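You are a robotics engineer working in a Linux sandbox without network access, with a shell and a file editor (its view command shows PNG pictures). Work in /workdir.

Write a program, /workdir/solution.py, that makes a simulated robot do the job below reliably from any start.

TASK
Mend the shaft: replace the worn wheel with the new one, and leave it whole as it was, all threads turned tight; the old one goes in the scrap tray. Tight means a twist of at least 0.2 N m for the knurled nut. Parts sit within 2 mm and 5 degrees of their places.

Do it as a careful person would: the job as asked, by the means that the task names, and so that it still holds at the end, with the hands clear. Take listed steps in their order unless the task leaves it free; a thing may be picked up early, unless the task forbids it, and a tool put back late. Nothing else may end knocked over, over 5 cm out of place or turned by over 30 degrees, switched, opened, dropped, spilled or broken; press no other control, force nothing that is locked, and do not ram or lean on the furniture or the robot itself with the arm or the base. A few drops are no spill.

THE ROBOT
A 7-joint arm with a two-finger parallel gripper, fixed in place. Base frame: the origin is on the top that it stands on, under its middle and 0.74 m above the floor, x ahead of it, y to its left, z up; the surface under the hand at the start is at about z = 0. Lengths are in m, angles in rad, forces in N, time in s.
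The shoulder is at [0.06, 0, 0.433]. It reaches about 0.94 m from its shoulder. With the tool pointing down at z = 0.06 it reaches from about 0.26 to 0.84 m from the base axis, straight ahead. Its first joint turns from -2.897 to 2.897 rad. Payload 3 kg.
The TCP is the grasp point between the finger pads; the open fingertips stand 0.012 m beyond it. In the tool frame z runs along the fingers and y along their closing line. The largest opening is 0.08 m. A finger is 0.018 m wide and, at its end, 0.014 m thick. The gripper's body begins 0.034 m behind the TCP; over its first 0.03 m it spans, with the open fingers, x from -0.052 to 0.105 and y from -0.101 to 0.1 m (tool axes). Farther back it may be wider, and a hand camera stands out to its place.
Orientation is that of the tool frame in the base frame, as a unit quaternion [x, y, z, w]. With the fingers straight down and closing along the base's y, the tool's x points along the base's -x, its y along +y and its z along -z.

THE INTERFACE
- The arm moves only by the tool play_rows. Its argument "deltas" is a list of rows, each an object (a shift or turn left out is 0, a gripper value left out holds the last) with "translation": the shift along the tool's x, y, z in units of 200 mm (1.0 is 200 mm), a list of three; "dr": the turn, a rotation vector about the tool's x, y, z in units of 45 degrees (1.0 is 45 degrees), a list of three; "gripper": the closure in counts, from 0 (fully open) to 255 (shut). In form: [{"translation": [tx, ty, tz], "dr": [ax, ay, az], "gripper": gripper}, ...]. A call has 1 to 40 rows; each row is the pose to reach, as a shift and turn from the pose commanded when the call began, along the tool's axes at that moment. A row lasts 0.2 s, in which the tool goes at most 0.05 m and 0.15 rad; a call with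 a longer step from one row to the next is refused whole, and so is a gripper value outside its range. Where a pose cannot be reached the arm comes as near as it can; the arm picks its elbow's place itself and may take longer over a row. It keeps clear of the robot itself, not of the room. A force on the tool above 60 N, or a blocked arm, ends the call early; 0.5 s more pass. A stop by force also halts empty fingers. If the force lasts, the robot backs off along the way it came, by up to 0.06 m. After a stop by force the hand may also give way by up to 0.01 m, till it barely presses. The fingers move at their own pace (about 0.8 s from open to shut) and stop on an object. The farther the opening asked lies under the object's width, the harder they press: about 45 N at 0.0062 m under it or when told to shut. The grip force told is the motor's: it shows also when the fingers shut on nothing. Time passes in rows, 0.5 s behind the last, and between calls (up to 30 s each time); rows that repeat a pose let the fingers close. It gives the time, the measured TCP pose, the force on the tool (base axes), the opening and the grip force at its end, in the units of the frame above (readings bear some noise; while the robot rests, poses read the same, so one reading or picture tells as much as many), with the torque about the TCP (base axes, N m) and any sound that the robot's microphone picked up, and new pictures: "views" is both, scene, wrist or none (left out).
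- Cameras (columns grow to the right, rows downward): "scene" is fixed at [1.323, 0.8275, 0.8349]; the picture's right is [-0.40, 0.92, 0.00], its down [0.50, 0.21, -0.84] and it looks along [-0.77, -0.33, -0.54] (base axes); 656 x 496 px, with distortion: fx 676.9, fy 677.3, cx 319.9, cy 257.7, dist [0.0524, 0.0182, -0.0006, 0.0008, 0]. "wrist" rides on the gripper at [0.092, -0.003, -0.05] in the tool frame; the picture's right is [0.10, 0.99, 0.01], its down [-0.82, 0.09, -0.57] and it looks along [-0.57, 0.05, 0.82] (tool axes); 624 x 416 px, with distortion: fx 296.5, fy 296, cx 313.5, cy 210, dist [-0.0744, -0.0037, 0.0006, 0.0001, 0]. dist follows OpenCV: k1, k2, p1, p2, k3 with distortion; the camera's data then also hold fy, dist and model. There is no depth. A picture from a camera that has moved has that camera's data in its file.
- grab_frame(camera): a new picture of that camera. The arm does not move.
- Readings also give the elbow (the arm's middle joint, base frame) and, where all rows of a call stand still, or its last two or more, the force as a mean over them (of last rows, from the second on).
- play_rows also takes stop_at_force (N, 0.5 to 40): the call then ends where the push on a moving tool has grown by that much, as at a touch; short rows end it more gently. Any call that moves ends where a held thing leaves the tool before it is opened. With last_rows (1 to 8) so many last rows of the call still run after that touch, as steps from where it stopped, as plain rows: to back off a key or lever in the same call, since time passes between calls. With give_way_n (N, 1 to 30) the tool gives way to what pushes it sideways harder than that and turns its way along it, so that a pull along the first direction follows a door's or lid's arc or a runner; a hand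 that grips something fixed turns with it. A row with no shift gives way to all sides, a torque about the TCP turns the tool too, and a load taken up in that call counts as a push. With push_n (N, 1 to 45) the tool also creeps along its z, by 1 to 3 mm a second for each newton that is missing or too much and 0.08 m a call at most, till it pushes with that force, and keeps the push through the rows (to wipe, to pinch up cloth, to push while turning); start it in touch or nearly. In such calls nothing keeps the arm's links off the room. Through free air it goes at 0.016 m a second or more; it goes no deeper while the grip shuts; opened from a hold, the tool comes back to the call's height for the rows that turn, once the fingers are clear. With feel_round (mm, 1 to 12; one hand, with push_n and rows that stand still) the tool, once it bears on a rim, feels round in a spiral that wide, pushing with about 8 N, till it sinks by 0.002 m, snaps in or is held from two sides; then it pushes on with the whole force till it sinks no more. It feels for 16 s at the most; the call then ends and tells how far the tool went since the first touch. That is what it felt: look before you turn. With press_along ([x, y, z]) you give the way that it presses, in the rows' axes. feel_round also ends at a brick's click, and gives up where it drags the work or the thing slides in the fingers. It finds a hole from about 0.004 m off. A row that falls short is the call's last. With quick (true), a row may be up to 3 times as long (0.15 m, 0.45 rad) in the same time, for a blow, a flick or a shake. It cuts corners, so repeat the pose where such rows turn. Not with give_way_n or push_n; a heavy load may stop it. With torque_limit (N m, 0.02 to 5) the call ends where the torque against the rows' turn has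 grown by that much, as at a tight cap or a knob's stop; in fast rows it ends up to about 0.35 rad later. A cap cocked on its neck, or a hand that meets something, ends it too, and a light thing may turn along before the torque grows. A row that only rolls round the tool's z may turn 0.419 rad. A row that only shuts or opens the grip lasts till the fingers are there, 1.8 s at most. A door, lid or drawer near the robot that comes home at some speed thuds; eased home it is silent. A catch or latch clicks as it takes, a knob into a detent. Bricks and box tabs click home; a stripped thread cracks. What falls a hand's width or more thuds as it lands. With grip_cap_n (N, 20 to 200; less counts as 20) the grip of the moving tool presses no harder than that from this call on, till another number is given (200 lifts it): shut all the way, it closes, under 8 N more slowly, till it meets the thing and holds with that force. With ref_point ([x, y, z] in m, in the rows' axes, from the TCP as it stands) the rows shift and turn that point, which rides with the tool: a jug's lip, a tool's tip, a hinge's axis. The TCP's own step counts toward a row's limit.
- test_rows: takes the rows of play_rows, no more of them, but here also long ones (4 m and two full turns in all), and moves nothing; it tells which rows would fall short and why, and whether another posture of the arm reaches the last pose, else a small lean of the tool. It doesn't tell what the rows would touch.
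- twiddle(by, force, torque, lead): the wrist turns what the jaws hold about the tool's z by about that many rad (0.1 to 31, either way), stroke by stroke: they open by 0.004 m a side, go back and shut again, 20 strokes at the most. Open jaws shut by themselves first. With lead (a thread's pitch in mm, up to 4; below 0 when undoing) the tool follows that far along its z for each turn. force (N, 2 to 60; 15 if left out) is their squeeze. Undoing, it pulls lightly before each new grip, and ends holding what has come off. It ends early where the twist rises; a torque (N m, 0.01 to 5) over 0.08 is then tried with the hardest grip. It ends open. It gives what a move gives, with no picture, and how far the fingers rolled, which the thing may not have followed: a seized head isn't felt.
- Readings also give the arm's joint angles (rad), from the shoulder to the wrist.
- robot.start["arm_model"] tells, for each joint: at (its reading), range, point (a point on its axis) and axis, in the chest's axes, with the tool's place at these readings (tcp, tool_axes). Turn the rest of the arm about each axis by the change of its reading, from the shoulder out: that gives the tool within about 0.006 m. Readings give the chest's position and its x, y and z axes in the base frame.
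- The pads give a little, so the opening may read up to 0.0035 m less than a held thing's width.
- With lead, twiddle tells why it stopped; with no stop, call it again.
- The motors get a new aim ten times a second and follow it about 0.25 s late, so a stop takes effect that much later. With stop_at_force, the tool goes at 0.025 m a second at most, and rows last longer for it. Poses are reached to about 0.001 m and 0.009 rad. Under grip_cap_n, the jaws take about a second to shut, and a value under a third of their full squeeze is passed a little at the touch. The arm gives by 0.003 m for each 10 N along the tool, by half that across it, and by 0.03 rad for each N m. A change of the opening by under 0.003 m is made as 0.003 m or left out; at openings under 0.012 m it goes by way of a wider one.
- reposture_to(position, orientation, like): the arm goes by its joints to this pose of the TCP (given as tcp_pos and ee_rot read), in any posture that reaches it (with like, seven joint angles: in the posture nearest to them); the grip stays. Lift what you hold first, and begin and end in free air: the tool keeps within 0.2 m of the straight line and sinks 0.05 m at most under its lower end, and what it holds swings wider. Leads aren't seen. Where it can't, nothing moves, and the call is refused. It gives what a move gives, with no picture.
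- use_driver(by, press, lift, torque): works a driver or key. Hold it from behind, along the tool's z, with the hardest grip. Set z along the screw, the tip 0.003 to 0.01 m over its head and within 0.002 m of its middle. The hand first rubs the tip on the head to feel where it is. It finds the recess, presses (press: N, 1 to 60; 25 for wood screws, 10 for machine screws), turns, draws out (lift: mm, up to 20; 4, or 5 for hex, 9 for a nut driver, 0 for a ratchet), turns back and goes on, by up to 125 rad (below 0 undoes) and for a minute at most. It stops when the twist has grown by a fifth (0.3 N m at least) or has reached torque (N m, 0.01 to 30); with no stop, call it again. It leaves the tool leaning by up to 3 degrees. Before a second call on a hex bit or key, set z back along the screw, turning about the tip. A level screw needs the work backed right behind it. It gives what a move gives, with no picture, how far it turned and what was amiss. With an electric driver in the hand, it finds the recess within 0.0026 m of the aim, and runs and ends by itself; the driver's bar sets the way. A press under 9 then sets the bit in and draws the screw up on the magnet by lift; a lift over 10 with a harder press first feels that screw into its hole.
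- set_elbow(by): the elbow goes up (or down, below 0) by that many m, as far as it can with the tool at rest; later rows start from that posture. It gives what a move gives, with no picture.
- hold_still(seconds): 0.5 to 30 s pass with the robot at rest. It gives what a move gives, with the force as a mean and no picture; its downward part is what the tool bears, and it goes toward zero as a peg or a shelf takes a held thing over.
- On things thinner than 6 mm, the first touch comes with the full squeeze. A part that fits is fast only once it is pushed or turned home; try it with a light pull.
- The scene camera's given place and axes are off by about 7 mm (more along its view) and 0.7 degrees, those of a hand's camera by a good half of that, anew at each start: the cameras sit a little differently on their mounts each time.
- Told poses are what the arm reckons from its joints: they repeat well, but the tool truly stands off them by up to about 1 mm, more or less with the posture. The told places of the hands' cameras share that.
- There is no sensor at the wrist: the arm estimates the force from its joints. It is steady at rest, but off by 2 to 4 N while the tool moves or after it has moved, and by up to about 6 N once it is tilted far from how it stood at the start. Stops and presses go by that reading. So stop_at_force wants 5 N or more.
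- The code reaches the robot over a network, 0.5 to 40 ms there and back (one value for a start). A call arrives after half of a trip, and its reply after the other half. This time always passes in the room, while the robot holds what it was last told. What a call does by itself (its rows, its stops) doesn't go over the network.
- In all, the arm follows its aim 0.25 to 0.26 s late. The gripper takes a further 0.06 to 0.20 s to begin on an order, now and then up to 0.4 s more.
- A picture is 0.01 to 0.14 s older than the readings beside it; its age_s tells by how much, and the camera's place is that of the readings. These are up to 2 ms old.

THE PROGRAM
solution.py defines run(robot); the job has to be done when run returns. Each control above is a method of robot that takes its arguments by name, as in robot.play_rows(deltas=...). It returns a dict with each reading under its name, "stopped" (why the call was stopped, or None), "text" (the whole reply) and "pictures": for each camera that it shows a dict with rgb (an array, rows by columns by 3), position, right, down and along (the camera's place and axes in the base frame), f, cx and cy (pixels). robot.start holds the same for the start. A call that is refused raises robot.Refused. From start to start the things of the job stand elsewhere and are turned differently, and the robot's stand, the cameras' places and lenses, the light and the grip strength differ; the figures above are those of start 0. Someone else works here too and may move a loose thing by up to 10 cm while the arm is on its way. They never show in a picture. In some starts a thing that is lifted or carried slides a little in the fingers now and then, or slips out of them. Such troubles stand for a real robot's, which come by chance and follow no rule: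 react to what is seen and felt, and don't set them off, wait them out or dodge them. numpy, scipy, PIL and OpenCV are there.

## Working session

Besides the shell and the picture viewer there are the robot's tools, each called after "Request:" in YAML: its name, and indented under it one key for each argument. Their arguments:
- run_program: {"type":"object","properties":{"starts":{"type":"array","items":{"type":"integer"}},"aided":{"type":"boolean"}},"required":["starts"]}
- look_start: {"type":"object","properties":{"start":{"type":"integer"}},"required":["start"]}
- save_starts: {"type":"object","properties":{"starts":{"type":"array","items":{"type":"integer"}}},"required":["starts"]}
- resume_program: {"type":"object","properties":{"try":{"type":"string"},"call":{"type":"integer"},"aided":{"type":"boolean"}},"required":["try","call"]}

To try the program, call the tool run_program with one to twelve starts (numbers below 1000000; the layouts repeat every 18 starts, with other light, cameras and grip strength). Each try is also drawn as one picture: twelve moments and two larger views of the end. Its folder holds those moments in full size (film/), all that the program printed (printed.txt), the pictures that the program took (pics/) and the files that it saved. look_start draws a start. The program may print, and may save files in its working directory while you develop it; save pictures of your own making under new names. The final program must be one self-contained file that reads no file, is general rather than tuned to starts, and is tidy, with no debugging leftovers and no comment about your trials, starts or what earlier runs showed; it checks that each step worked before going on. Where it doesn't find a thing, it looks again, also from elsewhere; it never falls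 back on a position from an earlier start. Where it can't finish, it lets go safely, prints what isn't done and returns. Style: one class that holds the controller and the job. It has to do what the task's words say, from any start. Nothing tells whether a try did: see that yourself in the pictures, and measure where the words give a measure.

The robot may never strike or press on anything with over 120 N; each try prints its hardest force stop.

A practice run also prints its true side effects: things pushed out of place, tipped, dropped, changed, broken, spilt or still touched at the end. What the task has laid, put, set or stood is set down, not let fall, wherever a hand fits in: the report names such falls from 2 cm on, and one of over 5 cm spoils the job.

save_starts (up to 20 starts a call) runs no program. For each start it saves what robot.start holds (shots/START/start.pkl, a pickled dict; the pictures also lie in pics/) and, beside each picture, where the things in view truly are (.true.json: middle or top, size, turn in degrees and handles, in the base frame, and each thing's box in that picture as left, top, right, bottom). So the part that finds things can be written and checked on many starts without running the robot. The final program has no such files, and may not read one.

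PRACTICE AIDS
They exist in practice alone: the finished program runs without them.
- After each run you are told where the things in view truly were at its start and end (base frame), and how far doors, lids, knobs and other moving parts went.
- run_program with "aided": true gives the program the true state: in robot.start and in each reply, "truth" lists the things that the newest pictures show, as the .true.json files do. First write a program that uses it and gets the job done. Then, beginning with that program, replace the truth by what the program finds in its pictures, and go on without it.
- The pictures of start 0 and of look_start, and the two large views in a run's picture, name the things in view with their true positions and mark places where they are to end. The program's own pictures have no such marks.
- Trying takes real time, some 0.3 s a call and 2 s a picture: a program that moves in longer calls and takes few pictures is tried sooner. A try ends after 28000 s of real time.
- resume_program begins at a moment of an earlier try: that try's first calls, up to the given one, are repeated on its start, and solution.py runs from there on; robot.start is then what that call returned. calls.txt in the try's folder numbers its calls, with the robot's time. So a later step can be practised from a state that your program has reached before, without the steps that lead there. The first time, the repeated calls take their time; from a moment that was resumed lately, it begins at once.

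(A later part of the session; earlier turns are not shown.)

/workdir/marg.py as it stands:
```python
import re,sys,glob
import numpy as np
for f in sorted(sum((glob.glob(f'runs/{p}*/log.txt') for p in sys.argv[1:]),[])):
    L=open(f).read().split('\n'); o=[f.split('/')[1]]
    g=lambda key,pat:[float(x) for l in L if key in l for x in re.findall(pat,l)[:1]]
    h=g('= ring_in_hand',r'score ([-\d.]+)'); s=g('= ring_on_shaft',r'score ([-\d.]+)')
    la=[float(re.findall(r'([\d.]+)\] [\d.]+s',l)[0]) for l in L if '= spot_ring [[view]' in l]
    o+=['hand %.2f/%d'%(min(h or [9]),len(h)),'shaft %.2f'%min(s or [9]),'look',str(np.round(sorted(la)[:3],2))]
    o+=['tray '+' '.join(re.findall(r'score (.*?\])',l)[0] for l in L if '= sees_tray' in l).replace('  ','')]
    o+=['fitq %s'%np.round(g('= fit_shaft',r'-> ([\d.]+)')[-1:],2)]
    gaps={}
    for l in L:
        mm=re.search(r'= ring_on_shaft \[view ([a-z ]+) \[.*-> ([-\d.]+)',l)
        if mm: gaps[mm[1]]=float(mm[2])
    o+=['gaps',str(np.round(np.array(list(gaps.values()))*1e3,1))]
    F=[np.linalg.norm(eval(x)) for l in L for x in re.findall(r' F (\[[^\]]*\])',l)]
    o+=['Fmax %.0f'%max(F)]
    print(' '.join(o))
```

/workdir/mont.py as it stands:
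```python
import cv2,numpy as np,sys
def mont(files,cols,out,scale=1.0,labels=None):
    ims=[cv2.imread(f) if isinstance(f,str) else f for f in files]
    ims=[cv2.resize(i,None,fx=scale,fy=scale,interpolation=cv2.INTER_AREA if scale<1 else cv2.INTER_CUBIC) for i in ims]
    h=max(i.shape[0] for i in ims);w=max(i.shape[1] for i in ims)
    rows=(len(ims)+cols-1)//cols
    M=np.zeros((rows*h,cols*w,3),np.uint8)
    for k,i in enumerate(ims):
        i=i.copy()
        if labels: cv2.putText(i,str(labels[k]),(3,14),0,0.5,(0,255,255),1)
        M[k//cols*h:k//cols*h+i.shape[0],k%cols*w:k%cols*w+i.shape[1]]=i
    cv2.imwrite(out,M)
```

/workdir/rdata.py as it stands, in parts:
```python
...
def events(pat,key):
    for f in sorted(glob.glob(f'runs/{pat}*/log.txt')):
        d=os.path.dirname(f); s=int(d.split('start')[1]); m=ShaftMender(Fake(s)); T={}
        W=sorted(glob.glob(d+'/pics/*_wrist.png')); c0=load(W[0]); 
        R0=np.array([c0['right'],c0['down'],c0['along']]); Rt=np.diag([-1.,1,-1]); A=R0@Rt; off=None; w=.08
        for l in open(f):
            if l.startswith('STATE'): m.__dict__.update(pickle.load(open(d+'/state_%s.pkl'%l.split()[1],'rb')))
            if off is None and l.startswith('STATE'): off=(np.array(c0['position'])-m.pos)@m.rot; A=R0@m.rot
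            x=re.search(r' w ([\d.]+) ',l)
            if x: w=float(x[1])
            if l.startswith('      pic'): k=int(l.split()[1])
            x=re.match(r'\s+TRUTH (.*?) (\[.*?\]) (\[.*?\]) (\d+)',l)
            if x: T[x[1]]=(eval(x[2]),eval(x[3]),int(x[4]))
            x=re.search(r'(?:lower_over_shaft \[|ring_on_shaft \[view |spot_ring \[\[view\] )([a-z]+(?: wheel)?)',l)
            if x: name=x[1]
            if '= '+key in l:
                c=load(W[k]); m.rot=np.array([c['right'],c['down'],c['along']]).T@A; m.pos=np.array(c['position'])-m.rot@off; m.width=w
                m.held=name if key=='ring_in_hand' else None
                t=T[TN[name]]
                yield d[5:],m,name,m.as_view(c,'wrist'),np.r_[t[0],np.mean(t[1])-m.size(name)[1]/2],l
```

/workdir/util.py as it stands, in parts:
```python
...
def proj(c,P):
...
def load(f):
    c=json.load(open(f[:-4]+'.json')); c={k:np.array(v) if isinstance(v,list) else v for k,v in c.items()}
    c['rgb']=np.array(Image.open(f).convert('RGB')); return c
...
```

Request:
run_program:
  starts: [50,113,149,66,152,102,73,54,70,142,84,144]
  aided: true

```text
start 50: the program ran to its end; ended at 795 s after 349 calls; force stops 0; side effects: none; picture: runs/039_start50/film.png
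truly, at the start (base frame, m): belt pulley middle [0.389, -0.132, 0.036], turned 174.0 degrees; brass spacer middle [0.389, -0.132, 0.051], turned 174.0 degrees; new wheel middle [0.323, -0.036, 0.004], turned 131.0 degrees; brass spacer middle [0.389, -0.132, 0.082], turned 174.0 degrees; ball bearing middle [0.389, -0.132, 0.095], turned 174.0 degrees; end collar middle [0.389, -0.132, 0.106], turned 174.0 degrees; knurled nut middle [0.389, -0.132, 0.122], turned -125.0 degrees; worn wheel middle [0.389, -0.132, 0.066], turned 174.0 degrees; scrap tray top [0.167, -0.187, -0.001], turned 160.0 degrees; leaflet middle [0.5, -0.383, 0.133], turned 170.0 degrees; scrap tray middle [0.167, -0.187, 0.009], turned 160.0 degrees
truly, at the end (base frame, m): belt pulley middle [0.389, -0.132, 0.036], turned 174.0 degrees; new wheel middle [0.389, -0.132, 0.066], turned 12.0 degrees; brass spacer middle [0.388, -0.132, 0.082], turned 169.0 degrees; ball bearing middle [0.389, -0.133, 0.095], turned 173.0 degrees; end collar middle [0.389, -0.132, 0.106], turned 114.0 degrees; knurled nut middle [0.389, -0.132, 0.12], turned 88.0 degrees; worn wheel middle [0.176, -0.189, 0.008], turned 152.0 degrees; scrap tray top [0.167, -0.187, -0.001], turned 160.0 degrees; scrap tray middle [0.167, -0.187, 0.009], turned 160.0 degrees; leaflet middle [0.5, -0.383, 0.133], turned 170.0 degrees
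The shaft is mended.

start 113: the program ran to its end; ended at 918 s after 356 calls; force stops 0; side effects: none; picture: runs/039_start113/film.png
truly, at the start (base frame, m): belt pulley middle [0.332, -0.287, 0.036], turned 140.0 degrees; brass spacer middle [0.332, -0.287, 0.051], turned 140.0 degrees; new wheel middle [0.394, -0.174, 0.005], turned 61.0 degrees; brass spacer middle [0.332, -0.287, 0.082], turned 140.0 degrees; ball bearing middle [0.332, -0.287, 0.094], turned 140.0 degrees; end collar middle [0.332, -0.287, 0.106], turned 140.0 degrees; knurled nut middle [0.332, -0.287, 0.119], turned 140.0 degrees; worn wheel middle [0.332, -0.287, 0.066], turned 140.0 degrees
truly, at the end (base frame, m): belt pulley middle [0.332, -0.287, 0.036], turned 141.0 degrees; brass spacer middle [0.333, -0.287, 0.051], turned 141.0 degrees; new wheel middle [0.332, -0.288, 0.066], turned 13.0 degrees; brass spacer middle [0.333, -0.288, 0.082], turned 142.0 degrees; ball bearing middle [0.333, -0.288, 0.094], turned 143.0 degrees; end collar middle [0.332, -0.287, 0.106], turned 142.0 degrees; knurled nut middle [0.332, -0.287, 0.119], turned 70.0 degrees; worn wheel middle [0.131, -0.214, 0.009], turned 70.0 degrees; scrap tray top [0.127, -0.204, 0.0], turned 124.0 degrees; scrap tray middle [0.127, -0.204, 0.01], turned 124.0 degrees; leaflet middle [0.091, -0.498, 0.122], turned 140.0 degrees
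The shaft is mended.

start 149: the program ran to its end; ended at 899 s after 354 calls; force stops 0; side effects: none; picture: runs/039_start149/film.png
truly, at the start (base frame, m): belt pulley middle [0.332, -0.287, 0.036], turned 140.0 degrees; brass spacer middle [0.332, -0.287, 0.051], turned 140.0 degrees; new wheel middle [0.394, -0.174, 0.005], turned 61.0 degrees; brass spacer middle [0.332, -0.287, 0.082], turned 140.0 degrees; ball bearing middle [0.332, -0.287, 0.094], turned 140.0 degrees; end collar middle [0.332, -0.287, 0.106], turned 140.0 degrees; knurled nut middle [0.332, -0.287, 0.119], turned 140.0 degrees; worn wheel middle [0.332, -0.287, 0.066], turned 140.0 degrees
truly, at the end (base frame, m): belt pulley middle [0.332, -0.288, 0.036], turned 140.0 degrees; brass spacer middle [0.333, -0.287, 0.051], turned 140.0 degrees; new wheel middle [0.332, -0.287, 0.066], turned 12.0 degrees; brass spacer middle [0.332, -0.288, 0.082], turned 141.0 degrees; ball bearing middle [0.333, -0.288, 0.094], turned 148.0 degrees; end collar middle [0.332, -0.287, 0.106], turned -145.0 degrees; knurled nut middle [0.332, -0.287, 0.119], turned 83.0 degrees; worn wheel middle [0.133, -0.215, 0.009], turned 59.0 degrees; scrap tray top [0.127, -0.204, 0.0], turned 124.0 degrees; scrap tray middle [0.127, -0.204, 0.01], turned 124.0 degrees; leaflet middle [0.091, -0.498, 0.122], turned 140.0 degrees
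The shaft is mended.

start 66: the program ran to its end; ended at 785 s after 331 calls; force stops 0; side effects: none; picture: runs/039_start66/film.png
truly, at the start (base frame, m): belt pulley middle [0.406, 0.028, 0.037], turned 169.0 degrees; brass spacer middle [0.406, 0.028, 0.051], turned 169.0 degrees; new wheel middle [0.199, 0.259, 0.004], turned -178.0 degrees; brass spacer middle [0.406, 0.028, 0.083], turned 169.0 degrees; ball bearing middle [0.406, 0.028, 0.096], turned 169.0 degrees; end collar middle [0.406, 0.028, 0.108], turned 169.0 degrees; knurled nut middle [0.406, 0.028, 0.125], turned 111.0 degrees; worn wheel middle [0.406, 0.028, 0.067], turned 169.0 degrees; scrap tray top [0.259, -0.003, -0.001], turned 112.0 degrees
truly, at the end (base frame, m): belt pulley middle [0.406, 0.028, 0.037], turned 168.0 degrees; brass spacer middle [0.406, 0.028, 0.051], turned 168.0 degrees; new wheel middle [0.406, 0.028, 0.067], turned 125.0 degrees; brass spacer middle [0.406, 0.028, 0.083], turned 168.0 degrees; ball bearing middle [0.407, 0.028, 0.097], turned 168.0 degrees; end collar middle [0.406, 0.028, 0.109], turned 123.0 degrees; knurled nut middle [0.406, 0.028, 0.122], turned -169.0 degrees; worn wheel middle [0.26, -0.002, 0.007], turned 163.0 degrees; scrap tray top [0.259, -0.003, -0.001], turned 112.0 degrees; scrap tray middle [0.259, -0.003, 0.008], turned 112.0 degrees; leaflet middle [0.396, -0.262, 0.134], turned 171.0 degrees
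The shaft is mended.

start 152: the program ran to its end; ended at 887 s after 374 calls; force stops 0; side effects: none; picture: runs/039_start152/film.png
truly, at the start (base frame, m): belt pulley middle [0.491, 0.054, 0.041], turned -175.0 degrees; new wheel middle [0.284, 0.218, 0.008], turned 180.0 degrees; brass spacer middle [0.491, 0.054, 0.088], turned -175.0 degrees; ball bearing middle [0.491, 0.054, 0.101], turned -175.0 degrees; end collar middle [0.491, 0.054, 0.112], turned -175.0 degrees; knurled nut middle [0.491, 0.054, 0.13], turned -126.0 degrees; worn wheel middle [0.491, 0.054, 0.072], turned -175.0 degrees; scrap tray top [0.276, -0.036, 0.004], turned -172.0 degrees
truly, at the end (base frame, m): belt pulley middle [0.491, 0.054, 0.041], turned -174.0 degrees; new wheel middle [0.491, 0.054, 0.072], turned 177.0 degrees; brass spacer middle [0.491, 0.054, 0.088], turned -156.0 degrees; ball bearing middle [0.491, 0.054, 0.101], turned -162.0 degrees; end collar middle [0.491, 0.054, 0.112], turned -174.0 degrees; knurled nut middle [0.491, 0.054, 0.127], turned -4.0 degrees; worn wheel middle [0.277, -0.036, 0.012], turned 124.0 degrees; scrap tray top [0.276, -0.036, 0.004], turned -172.0 degrees; scrap tray middle [0.276, -0.036, 0.014], turned -172.0 degrees; leaflet middle [0.61, -0.141, 0.123], turned 169.0 degrees
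Trouble: the spacer slipped out of the fingers.
The shaft is mended.

start 102: the program ran to its end; ended at 798 s after 340 calls; force stops 0; side effects: none; picture: runs/039_start102/film.png
truly, at the start (base frame, m): belt pulley middle [0.406, 0.028, 0.037], turned 169.0 degrees; brass spacer middle [0.406, 0.028, 0.051], turned 169.0 degrees; new wheel middle [0.199, 0.259, 0.004], turned -178.0 degrees; brass spacer middle [0.406, 0.028, 0.083], turned 169.0 degrees; ball bearing middle [0.406, 0.028, 0.096], turned 169.0 degrees; end collar middle [0.406, 0.028, 0.108], turned 169.0 degrees; knurled nut middle [0.406, 0.028, 0.125], turned 111.0 degrees; worn wheel middle [0.406, 0.028, 0.067], turned 169.0 degrees; scrap tray top [0.259, -0.003, -0.001], turned 112.0 degrees
truly, at the end (base frame, m): belt pulley middle [0.406, 0.028, 0.037], turned 169.0 degrees; new wheel middle [0.406, 0.028, 0.067], turned 125.0 degrees; brass spacer middle [0.406, 0.028, 0.083], turned 49.0 degrees; ball bearing middle [0.407, 0.028, 0.096], turned 169.0 degrees; end collar middle [0.406, 0.028, 0.108], turned -131.0 degrees; knurled nut middle [0.406, 0.028, 0.122], turned 7.0 degrees; worn wheel middle [0.26, -0.002, 0.007], turned 164.0 degrees; scrap tray top [0.259, -0.002, -0.001], turned 112.0 degrees; scrap tray middle [0.259, -0.002, 0.008], turned 112.0 degrees; leaflet middle [0.396, -0.262, 0.134], turned 171.0 degrees
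The shaft is mended.

start 73: the program ran to its end; ended at 1786 s after 1212 calls; force stops 0; side effects: none; picture: runs/039_start73/film.png
truly, at the start (base frame, m): belt pulley middle [0.481, 0.228, 0.039], turned 14.0 degrees; brass spacer middle [0.481, 0.228, 0.053], turned 14.0 degrees; new wheel middle [0.727, 0.256, 0.006], turned 160.0 degrees; brass spacer middle [0.481, 0.228, 0.085], turned 14.0 degrees; ball bearing middle [0.481, 0.228, 0.098], turned 14.0 degrees; end collar middle [0.481, 0.228, 0.109], turned 14.0 degrees; knurled nut middle [0.481, 0.228, 0.124], turned 126.0 degrees; worn wheel middle [0.481, 0.228, 0.069], turned 14.0 degrees; scrap tray top [0.671, 0.358, 0.001], turned 11.0 degrees
truly, at the end (base frame, m): belt pulley middle [0.482, 0.228, 0.039], turned 14.0 degrees; brass spacer middle [0.482, 0.228, 0.053], turned 14.0 degrees; new wheel middle [0.727, 0.256, 0.006], turned 160.0 degrees; brass spacer middle [0.482, 0.228, 0.085], turned 11.0 degrees; ball bearing middle [0.471, 0.103, 0.003], turned 6.0 degrees; end collar middle [0.611, 0.158, 0.003], turned -13.0 degrees; knurled nut middle [0.572, 0.078, 0.005], turned -111.0 degrees; worn wheel middle [0.482, 0.228, 0.069], turned 14.0 degrees; scrap tray top [0.671, 0.358, 0.001], turned 11.0 degrees
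Trouble: the table is not felt where it was seen.
Trouble: the bearing slipped out of the fingers.
Trouble: the spacer slipped out of the fingers.
Trouble: there is no room for the hand at the spacer.
Trouble: there is no room for the hand at the spacer.
Trouble: there is no room for the hand at the spacer.
Not done: take the spacer off; take the worn wheel off; fit the new wheel; fit the spacer; fit the bearing; fit the collar; turn the nut tight; scrap the worn wheel.

start 54: the program ran to its end; ended at 898 s after 368 calls; force stops 0; side effects: none; picture: runs/039_start54/film.png
truly, at the start (base frame, m): belt pulley middle [0.277, 0.405, 0.04], turned 59.0 degrees; brass spacer middle [0.277, 0.405, 0.055], turned 59.0 degrees; new wheel middle [0.515, 0.565, 0.008], turned 127.0 degrees; brass spacer middle [0.277, 0.405, 0.085], turned 59.0 degrees; ball bearing middle [0.277, 0.405, 0.098], turned 59.0 degrees; end collar middle [0.277, 0.405, 0.109], turned 59.0 degrees; knurled nut middle [0.277, 0.405, 0.125], turned 78.0 degrees; worn wheel middle [0.277, 0.405, 0.07], turned 59.0 degrees; scrap tray top [0.331, 0.576, 0.004], turned 42.0 degrees; leaflet middle [0.063, 0.522, 0.132], turned 56.0 degrees; scrap tray middle [0.331, 0.576, 0.014], turned 42.0 degrees
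truly, at the end (base frame, m): belt pulley middle [0.277, 0.405, 0.04], turned 59.0 degrees; brass spacer middle [0.277, 0.405, 0.055], turned 59.0 degrees; new wheel middle [0.277, 0.405, 0.07], turned -102.0 degrees; brass spacer middle [0.277, 0.405, 0.085], turned 59.0 degrees; ball bearing middle [0.277, 0.405, 0.098], turned 58.0 degrees; end collar middle [0.277, 0.405, 0.109], turned -27.0 degrees; knurled nut middle [0.277, 0.405, 0.123], turned -78.0 degrees; worn wheel middle [0.33, 0.576, 0.012], turned -13.0 degrees; scrap tray top [0.331, 0.577, 0.004], turned 42.0 degrees; scrap tray middle [0.331, 0.577, 0.014], turned 42.0 degrees; leaflet middle [0.063, 0.522, 0.132], turned 56.0 degrees
Trouble: the fingers missed the collar.
The shaft is mended.

start 70: the program ran to its end; ended at 798 s after 335 calls; force stops 0; side effects: none; picture: runs/039_start70/film.png
truly, at the start (base frame, m): belt pulley middle [0.249, 0.403, 0.031], turned 59.0 degrees; brass spacer middle [0.249, 0.403, 0.045], turned 59.0 degrees; new wheel middle [0.43, 0.534, -0.001], turned -77.0 degrees; brass spacer middle [0.249, 0.403, 0.076], turned 59.0 degrees; ball bearing middle [0.249, 0.403, 0.088], turned 59.0 degrees; end collar middle [0.249, 0.403, 0.1], turned 59.0 degrees; knurled nut middle [0.249, 0.403, 0.114], turned -31.0 degrees; worn wheel middle [0.249, 0.403, 0.06], turned 59.0 degrees; scrap tray top [0.296, 0.622, -0.006], turned 53.0 degrees; leaflet middle [0.02, 0.585, 0.125], turned 59.0 degrees
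truly, at the end (base frame, m): belt pulley middle [0.249, 0.403, 0.031], turned 59.0 degrees; brass spacer middle [0.249, 0.403, 0.045], turned 59.0 degrees; new wheel middle [0.249, 0.403, 0.06], turned 38.0 degrees; brass spacer middle [0.249, 0.403, 0.076], turned 59.0 degrees; ball bearing middle [0.249, 0.403, 0.088], turned 58.0 degrees; end collar middle [0.249, 0.403, 0.1], turned 57.0 degrees; knurled nut middle [0.249, 0.403, 0.113], turned 118.0 degrees; worn wheel middle [0.296, 0.621, 0.003], turned 109.0 degrees; scrap tray top [0.296, 0.622, -0.006], turned 53.0 degrees; scrap tray middle [0.296, 0.622, 0.005], turned 53.0 degrees; leaflet middle [0.02, 0.585, 0.125], turned 59.0 degrees
The shaft is mended.

start 142: the program ran to its end; ended at 770 s after 327 calls; force stops 0; side effects: none; picture: runs/039_start142/film.png
truly, at the start (base frame, m): belt pulley middle [0.249, 0.403, 0.031], turned 59.0 degrees; brass spacer middle [0.249, 0.403, 0.045], turned 59.0 degrees; new wheel middle [0.43, 0.534, -0.001], turned -77.0 degrees; brass spacer middle [0.249, 0.403, 0.076], turned 59.0 degrees; ball bearing middle [0.249, 0.403, 0.088], turned 59.0 degrees; end collar middle [0.249, 0.403, 0.1], turned 59.0 degrees; knurled nut middle [0.249, 0.403, 0.114], turned -31.0 degrees; worn wheel middle [0.249, 0.403, 0.06], turned 59.0 degrees; scrap tray top [0.296, 0.622, -0.006], turned 53.0 degrees; scrap tray middle [0.296, 0.622, 0.005], turned 53.0 degrees
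truly, at the end (base frame, m): belt pulley middle [0.249, 0.403, 0.031], turned 59.0 degrees; new wheel middle [0.249, 0.403, 0.06], turned 37.0 degrees; brass spacer middle [0.249, 0.403, 0.076], turned 59.0 degrees; ball bearing middle [0.249, 0.403, 0.088], turned 59.0 degrees; end collar middle [0.249, 0.403, 0.1], turned 59.0 degrees; knurled nut middle [0.249, 0.403, 0.113], turned 133.0 degrees; worn wheel middle [0.296, 0.622, 0.003], turned 124.0 degrees; scrap tray top [0.296, 0.623, -0.006], turned 53.0 degrees; scrap tray middle [0.296, 0.623, 0.005], turned 53.0 degrees; leaflet middle [0.02, 0.585, 0.125], turned 59.0 degrees
The shaft is mended.

start 84: the program ran to its end; ended at 786 s after 346 calls; force stops 0; side effects: none; picture: runs/039_start84/film.png
truly, at the start (base frame, m): belt pulley middle [0.406, 0.028, 0.037], turned 169.0 degrees; brass spacer middle [0.406, 0.028, 0.051], turned 169.0 degrees; new wheel middle [0.199, 0.259, 0.004], turned -178.0 degrees; brass spacer middle [0.406, 0.028, 0.083], turned 169.0 degrees; ball bearing middle [0.406, 0.028, 0.096], turned 169.0 degrees; end collar middle [0.406, 0.028, 0.108], turned 169.0 degrees; knurled nut middle [0.406, 0.028, 0.125], turned 111.0 degrees; worn wheel middle [0.406, 0.028, 0.067], turned 169.0 degrees; scrap tray top [0.259, -0.003, -0.001], turned 112.0 degrees; leaflet middle [0.396, -0.262, 0.134], turned 171.0 degrees; scrap tray middle [0.259, -0.003, 0.008], turned 112.0 degrees
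truly, at the end (base frame, m): belt pulley middle [0.406, 0.028, 0.037], turned 169.0 degrees; brass spacer middle [0.406, 0.028, 0.051], turned 169.0 degrees; new wheel middle [0.406, 0.028, 0.067], turned 125.0 degrees; brass spacer middle [0.406, 0.028, 0.083], turned -149.0 degrees; ball bearing middle [0.407, 0.028, 0.096], turned 169.0 degrees; end collar middle [0.406, 0.028, 0.108], turned -131.0 degrees; knurled nut middle [0.406, 0.028, 0.122], turned 7.0 degrees; worn wheel middle [0.259, -0.001, 0.007], turned 164.0 degrees; scrap tray top [0.259, -0.003, -0.001], turned 112.0 degrees; scrap tray middle [0.259, -0.003, 0.008], turned 112.0 degrees; leaflet middle [0.396, -0.262, 0.134], turned 171.0 degrees
The shaft is mended.

start 144: the program ran to its end; ended at 899 s after 356 calls; force stops 0; side effects: none; picture: runs/039_start144/film.png
truly, at the start (base frame, m): belt pulley middle [0.277, 0.405, 0.04], turned 59.0 degrees; brass spacer middle [0.277, 0.405, 0.055], turned 59.0 degrees; new wheel middle [0.515, 0.565, 0.008], turned 127.0 degrees; brass spacer middle [0.277, 0.405, 0.085], turned 59.0 degrees; ball bearing middle [0.277, 0.405, 0.098], turned 59.0 degrees; end collar middle [0.277, 0.405, 0.109], turned 59.0 degrees; knurled nut middle [0.277, 0.405, 0.125], turned 78.0 degrees; worn wheel middle [0.277, 0.405, 0.07], turned 59.0 degrees; scrap tray top [0.331, 0.576, 0.004], turned 42.0 degrees; leaflet middle [0.063, 0.522, 0.132], turned 56.0 degrees; scrap tray middle [0.331, 0.576, 0.014], turned 42.0 degrees
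truly, at the end (base frame, m): belt pulley middle [0.277, 0.405, 0.04], turned 59.0 degrees; brass spacer middle [0.277, 0.405, 0.055], turned 59.0 degrees; new wheel middle [0.277, 0.405, 0.07], turned -118.0 degrees; brass spacer middle [0.277, 0.405, 0.085], turned 59.0 degrees; ball bearing middle [0.277, 0.405, 0.098], turned 46.0 degrees; end collar middle [0.277, 0.405, 0.109], turned 59.0 degrees; knurled nut middle [0.277, 0.405, 0.123], turned 103.0 degrees; worn wheel middle [0.331, 0.575, 0.012], turned -12.0 degrees; scrap tray top [0.331, 0.577, 0.004], turned 42.0 degrees; scrap tray middle [0.331, 0.577, 0.014], turned 42.0 degrees; leaflet middle [0.063, 0.522, 0.132], turned 56.0 degrees
The shaft is mended.
```

```bash
cd /workdir; python3 marg.py 039; grep -n "SHAFT\|= feel_table\|XX\|= fit_shaft\|>> persist" runs/039_start73/log.txt | cut -c1-170 | head -40
```

```text
039_start102 hand 0.80/5 shaft 0.43 look [0.83 0.83 0.84] tray [1. 300.] fitq [0.62] gaps [-0.9 -1.7  1.3 -0.9] Fmax 35
039_start113 hand 0.70/5 shaft 0.46 look [0.69 0.7  0.71] tray [1. 392.] fitq [0.46] gaps [-1.6 -2.  -0.7 -2.4] Fmax 32
039_start142 hand 0.71/5 shaft 0.48 look [0.6  0.67 0.73] tray [1. 479.] fitq [0.53] gaps [ 0.2 -1.6 -0.  -1.6] Fmax 32
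039_start144 hand 0.76/5 shaft 0.56 look [0.65 0.68 0.78] tray [1. 433.] fitq [0.63] gaps [-0.6 -1.3 -1.1 -1.6] Fmax 31
039_start149 hand 0.75/5 shaft 0.47 look [0.76 0.76 0.78] tray [1. 431.] fitq [0.61] gaps [-0.9 -0.9  0.5 -1.2] Fmax 28
039_start152 hand 0.76/5 shaft 0.53 look [0.75 0.75 0.76] tray [1. 269.] fitq [0.55] gaps [-0.4 -1.   0.7 -0.1] Fmax 30
039_start50 hand 0.66/5 shaft 0.44 look [0.   0.62 0.68] tray [1. 278.] fitq [0.56] gaps [-1.7 -1.3 -0.  -1.6] Fmax 27
039_start54 hand 0.77/5 shaft 0.46 look [0.65 0.74 0.78] tray [1. 460.] fitq [0.63] gaps [-0.8 -2.2  0.1 -1. ] Fmax 23
039_start66 hand 0.80/5 shaft 0.49 look [0.76 0.83 0.83] tray [1. 309.] fitq [0.62] gaps [-1.6 -2.7  0.3 -1. ] Fmax 20
039_start70 hand 0.73/5 shaft 0.49 look [0.64 0.71 0.73] tray [1. 484.] fitq [0.63] gaps [ 0.5 -0.3  0.2 -0.3] Fmax 32
039_start73 hand 9.00/0 shaft 9.00 look [0.79 0.84] tray  fitq [0.54] gaps [] Fmax 14
039_start84 hand 0.78/5 shaft 0.48 look [0.   0.76 0.77] tray [1. 299.] fitq [0.6] gaps [-1.2 -1.8 -0.2 -1.7] Fmax 27
1:>> persist [survey]
54:  = fit_shaft [[view view view view view] 0.0100] -> 0.3815 0.9s   
55:  SHAFT [0.4817 0.2293] table 0.0048 scale 1.019 [ 0.0002  0.0059  0.0003 -0.0073 -0.0069 -0.0057]
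69:  XX feel_table the table is not felt where it was seen
136:  = fit_shaft [[view view view view view] 0.0100] -> 0.5347 0.7s   
137:  SHAFT [0.4817 0.2281] table -0.0026 scale 1.023 [ 0.0014 -0.0005  0.0073  0.0023 -0.0011  0.0002]
151:  = feel_table [] -> -0.0021 0.2s   
152:  = fit_shaft [[view view view view view] 0.0000] -> 0.5383 0.5s   
153:  SHAFT [0.4817 0.2281] table -0.0021 scale 1.018 [ 0.0014 -0.0008  0.0076  0.0029 -0.0012  0.0003]
155:>> persist [undo_nut]
222:>> persist [lay_aside collar]
252:>> persist [lay_aside bearing]
276:  XX set_down the bearing slipped out of the fingers
277:  XX park the bearing slipped out of the fingers
307:>> persist [lay_aside spacer]
321:  XX grasp the spacer slipped out of the fingers
322:  XX pick_off_shaft the spacer slipped out of the fingers
557:  XX approach there is no room for the hand at the spacer
558:  XX pick_up_askew there is no room for the hand at the spacer
786:  XX approach there is no room for the hand at the spacer
787:  XX pick_up_askew there is no room for the hand at the spacer
1015:  XX approach there is no room for the hand at the spacer
1016:  XX pick_up_askew there is no room for the hand at the spacer
1245:  XX approach there is no room for the hand at the spacer
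1246:  XX pick_up_askew there is no room for the hand at the spacer
1473:  XX approach there is no room for the hand at the spacer
1474:  XX pick_up_askew there is no room for the hand at the spacer
1703:  XX approach there is no room for the hand at the spacer
1704:  XX pick_up_askew there is no room for the hand at the spacer
1932:  XX approach there is no room for the hand at the spacer
1933:  XX pick_up_askew there is no room for the hand at the spacer
1936:>> persist [withdraw]
```

```bash
cd /workdir && sed -n 307,558p runs/039_start73/log.txt | grep -v "^      #\|^      pic\|stance_at" | sed -E 's/\[view( view)*\]/V/; s/  +/ /g' | cut -c1-190 | head -50; sed -n 307,420p runs/039_start73/log.txt | grep " pic " | tr -d '\n'
```

```text
>> persist [lay_aside spacer]
STATE 197
>> pick_off_shaft [spacer]
>> grasp [spacer [0.4817 0.2281 0.078 ] arr(3, 3)]
 XX grasp the spacer slipped out of the fingers
 XX pick_off_shaft the spacer slipped out of the fingers
!!! Trouble: the spacer slipped out of the fingers.
>> take_stock []
 TRUTH brass spacer-low [0.482, 0.228] [0.046, 0.06] 0
 TRUTH brass spacer [0.482, 0.228] [0.078, 0.092] 0
 TRUTH worn wheel [0.482, 0.228] [0.06, 0.078] 0
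 = find_tray [V [0.4817 0.2281 0.4331] 0.5500] -> [[0.6704 0.3598] 0.2054 [0.0897 0.0529]] 2.3s 
 = spot_ring [V new wheel [ 0.7257 0.2561 -0.0021] 0.0090 0.0030] -> [[ 0.7287 0.2561 -0.0021] 0.8374] 0.1s 
 = spot_ring [V nut [ 0.5711 0.0784 -0.0021] 0.0090 0.0030] -> [[ 0.5711 0.0784 -0.0021] 0.8937] 0.0s 
 = spot_ring [V collar [ 0.6108 0.1579 -0.0021] 0.0090 0.0030] -> [[ 0.6108 0.1579 -0.0021] 0.8946] 0.0s 
 = spot_ring [V bearing [ 0.4714 0.1042 -0.0021] 0.0090 0.0030] -> [[ 0.4714 0.1042 -0.0021] 0.7136] 0.0s 
 = spot_ring [V spacer [ 0.4834 0.2291 -0.0021] 0.0090 0.0030] -> [[0.4744 0.2201 0.0059] 0.0000] 0.0s 
 = spot_ring [V spacer [0.4817 0.2281 0.4331] 0.5100 0.0030] -> [[-0.0283 -0.2819 -0.0021] 0.0000] 0.6s 
 = best_pose [V spacer arr(150, 5)] -> [[ 0.4234 0.1691 -0.0021 0. 0. ] 0.0000] 0.1s 
 = best_pose [V spacer arr(120, 5)] -> [[ 0.4804 0.2277 0.078 -0.0825 0.0535] 0.3707] 0.2s 
 = inspect [spacer [ 0.4834 0.2291 -0.0021]] -> [[ 0.4804 0.2277 0.078 -0.0825 0.0535] 0.3707] 0.9s 
 = spot_ring [V spacer [ 0.4834 0.2291 -0.0021] 0.0090 0.0030] -> [[0.4744 0.2201 0.0059] 0.0000] 0.1s 
 = spot_ring [V spacer [0.2793 0.4263 0.4331] 0.5100 0.0030] -> [[-0.2307 -0.0837 -0.0021] 0.0000] 0.6s 
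 = spot_ring [V spacer [ 0.4834 0.2291 -0.0021] 0.0090 0.0030] -> [[0.4744 0.2201 0.0059] 0.0000] 0.1s 
 = spot_ring [V spacer [ 0.5369 -0.0498 0.4331] 0.5100 0.0030] -> [[ 0.8009 -0.4608 -0.0021] 0.2716] 0.7s 
 = best_pose [V spacer arr(150, 5)] -> [[ 0.0533 -0.3501 -0.0006 4.9945 1.1994] 0.2591] 0.2s 
 = inspect [spacer [ 0.0989 -0.3048 -0.0021]] -> [[ 0.0533 -0.3501 -0.0006 4.9945 1.1994] 0.2591] 1.5s 
 = best_pose [V spacer arr(150, 5)] -> [[-0.0078 -0.3351 0.0033 5.1256 1.3282] 0.1612] 0.2s 
 = inspect [spacer [ 0.0299 -0.3228 -0.0021]] -> [[-0.0078 -0.3351 0.0033 5.1256 1.3282] 0.1612] 1.3s 
 = best_pose [V spacer arr(150, 5)] -> [[ 0.1984 -0.2961 0.0159 1.6373 1.6949] 0.2214] 0.2s 
 = inspect [spacer [ 0.1709 -0.2868 -0.0021]] -> [[ 0.1984 -0.2961 0.0159 1.6373 1.6949] 0.2214] 1.4s 
 = best_pose [V spacer arr(150, 5)] -> [[ 0.2543 -0.2427 0.0061 4.9601 0.8177] 0.2115] 0.2s 
 = inspect [spacer [ 0.2579 -0.2658 -0.0021]] -> [[ 0.2543 -0.2427 0.0061 4.9601 0.8177] 0.2115] 1.1s 
 = spot_ring [V spacer [ 0.4834 0.2291 -0.0021] 0.0090 0.0030] -> [[0.4744 0.2201 0.0059] 0.0000] 0.1s 
 = spot_ring [V spacer [ 0.3927 -0.3452 0.4331] 0.5100 0.0030] -> [[ 0.7557 -0.6242 -0.0021] 0.3131] 0.7s 
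 = best_pose [V spacer arr(150, 5)] -> [[-0.0817 -0.3988 0.0008 2.0006 1.7107] 0.2858] 0.2s 
 = inspect [spacer [-0.0783 -0.4202 -0.0021]] -> [[-0.0817 -0.3988 0.0008 2.0006 1.7107] 0.2858] 1.3s 
 = best_pose [V spacer arr(150, 5)] -> [[ 0.865 -0.1472 0.011 1.6592 1.6432] 0.1523] 0.1s 
 = inspect [spacer [ 0.9027 -0.2072 -0.0021]] -> [[ 0.865 -0.1472 0.011 1.6592 1.6432] 0.1523] 0.7s 
 = best_pose [V spacer arr(150, 5)] -> [[-0.0299 -0.3372 -0.0011 1.6438 1.7698] 0.1698] 0.2s 
 = inspect [spacer [-0.0183 -0.3362 -0.0021]] -> [[-0.0299 -0.3372 -0.0011 1.6438 1.7698] 0.1698] 1.3s 
 = best_pose [V spacer arr(150, 5)] -> [[ 0.0482 -0.3735 0.0003 1.6624 1.6594] 0.1908] 0.2s 
 = inspect [spacer [ 0.0057 -0.3992 -0.0021]] -> [[ 0.0482 -0.3735 0.0003 1.6624 1.6594] 0.1908] 1.1s 
 = spot_ring [V spacer [ 0.4834 0.2291 -0.0021] 0.0090 0.0030] -> [[0.4744 0.2201 0.0059] 0.0000] 0.1s 
 = spot_ring [V spacer [0.094 0.4782 0.4331] 0.5100 0.0030] -> [[-0.398 0.0492 -0.0021] 0.1163] 0.7s 
>> pick_up_askew [spacer]
 XX approach there is no room for the hand at the spacer
 XX pick_up_askew there is no room for the hand at the spacer
      pic 31      pic 32      pic 33      pic 34      pic 35      pic 36      pic 37      pic 38      pic 39      pic 40      pic 41      pic 42      pic 43      pic 44      pic 45      pic 46      pic 47      pic 48
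```

```bash
cd /workdir && python3 - <<'E'
from util import *
W=sorted(glob.glob('runs/039_start73/pics/*_wrist.png'))
ims=[]
for k in (32,35,36,37):
    c=load(W[k]); u=proj(c,[0.482,0.228,0.09])[0].astype(int)
    im=cv2.getRectSubPix(np.ascontiguousarray(c['rgb'][:,:,::-1]),(120,120),(float(u[0]),float(u[1])))
    ims.append(cv2.resize(im,None,fx=2.5,fy=2.5,interpolation=cv2.INTER_CUBIC))
cv2.imwrite('v/a.png',np.hstack(ims))
E
```

```text
(no output)
```

View /workdir/v/a.png

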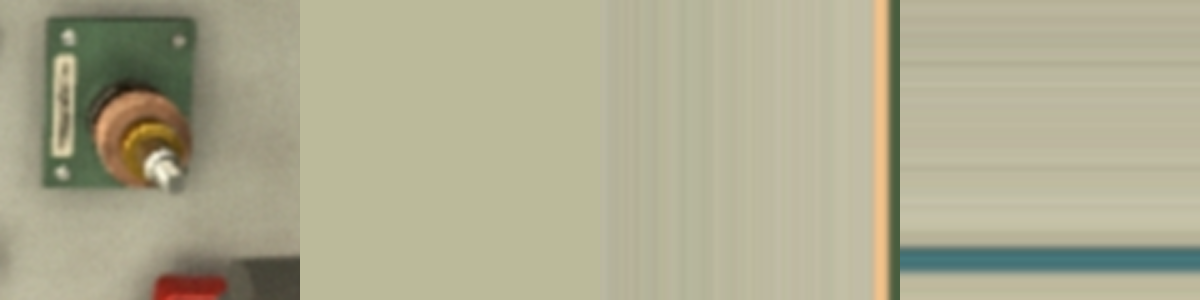

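```bash
cd /workdir && ls runs/039_start73/pics/*_wrist.png | wc -l; ls runs/039_start73/pics/ | grep wrist.png | sed 's/_wrist.png//' | tr '\n' ' ' | cut -c1-700; sed -i "s/W=sorted(glob.glob(d+'\/pics\/\*_wrist.png'))/W=wrists(d)/" rdata.py; cat >> util.py <<'E'
def wrists(d): return sorted(glob.glob(d+'/pics/*_wrist.png'),key=lambda f:int(os.path.basename(f).split('_')[0]))
def crops(d,ks,p,size=120,z=2.5):
    W=wrists(d); ims=[]
    for k in ks:
        c=load(W[k]); u=proj(c,p)[0]
        im=cv2.getRectSubPix(np.ascontiguousarray(c['rgb'][:,:,::-1]),(size,size),(float(u[0]),float(u[1])))
        ims.append(cv2.resize(im,None,fx=z,fy=z,interpolation=cv2.INTER_CUBIC))
    cv2.imwrite('v/a.png',np.hstack(ims))
E
python3 -c "
from util import *
crops('runs/039_start73',(32,35,36,37),[0.482,0.228,0.09])"
```

```text
360
000 004 007 011 014 018 021 025 028 031 035 056 059 062 065 070 073 077 080 084 087 091 094 097 1002 1005 1008 1011 1014 1017 101 1020 1023 1026 1029 1032 1035 1038 1041 1045 1048 1051 1054 1057 1060 1063 1066 1069 1072 1075 1078 1081 1085 1088 1091 1095 1099 1102 1105 1108 1111 1114 1117 1120 1123 1127 1130 1133 1136 1139 1142 1145 1148 1151 1154 1157 1160 1163 1166 1169 1173 1176 1179 1182 1185 1188 1191 1194 1197 1200 1203 1206 1209 1212 1215 1218 1221 1224 1227 1232 1235 1238 1241 1244 1247 1250 1253 1256 1259 1262 1265 1268 178 195 218 221 224 227 244 247 250 253 256 260 263 266 269 272 275 278 281 284 287 291 294 297 300 303 307 310 313 316 319 322 325 329 332 335 338 341 344 347 352 3
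```

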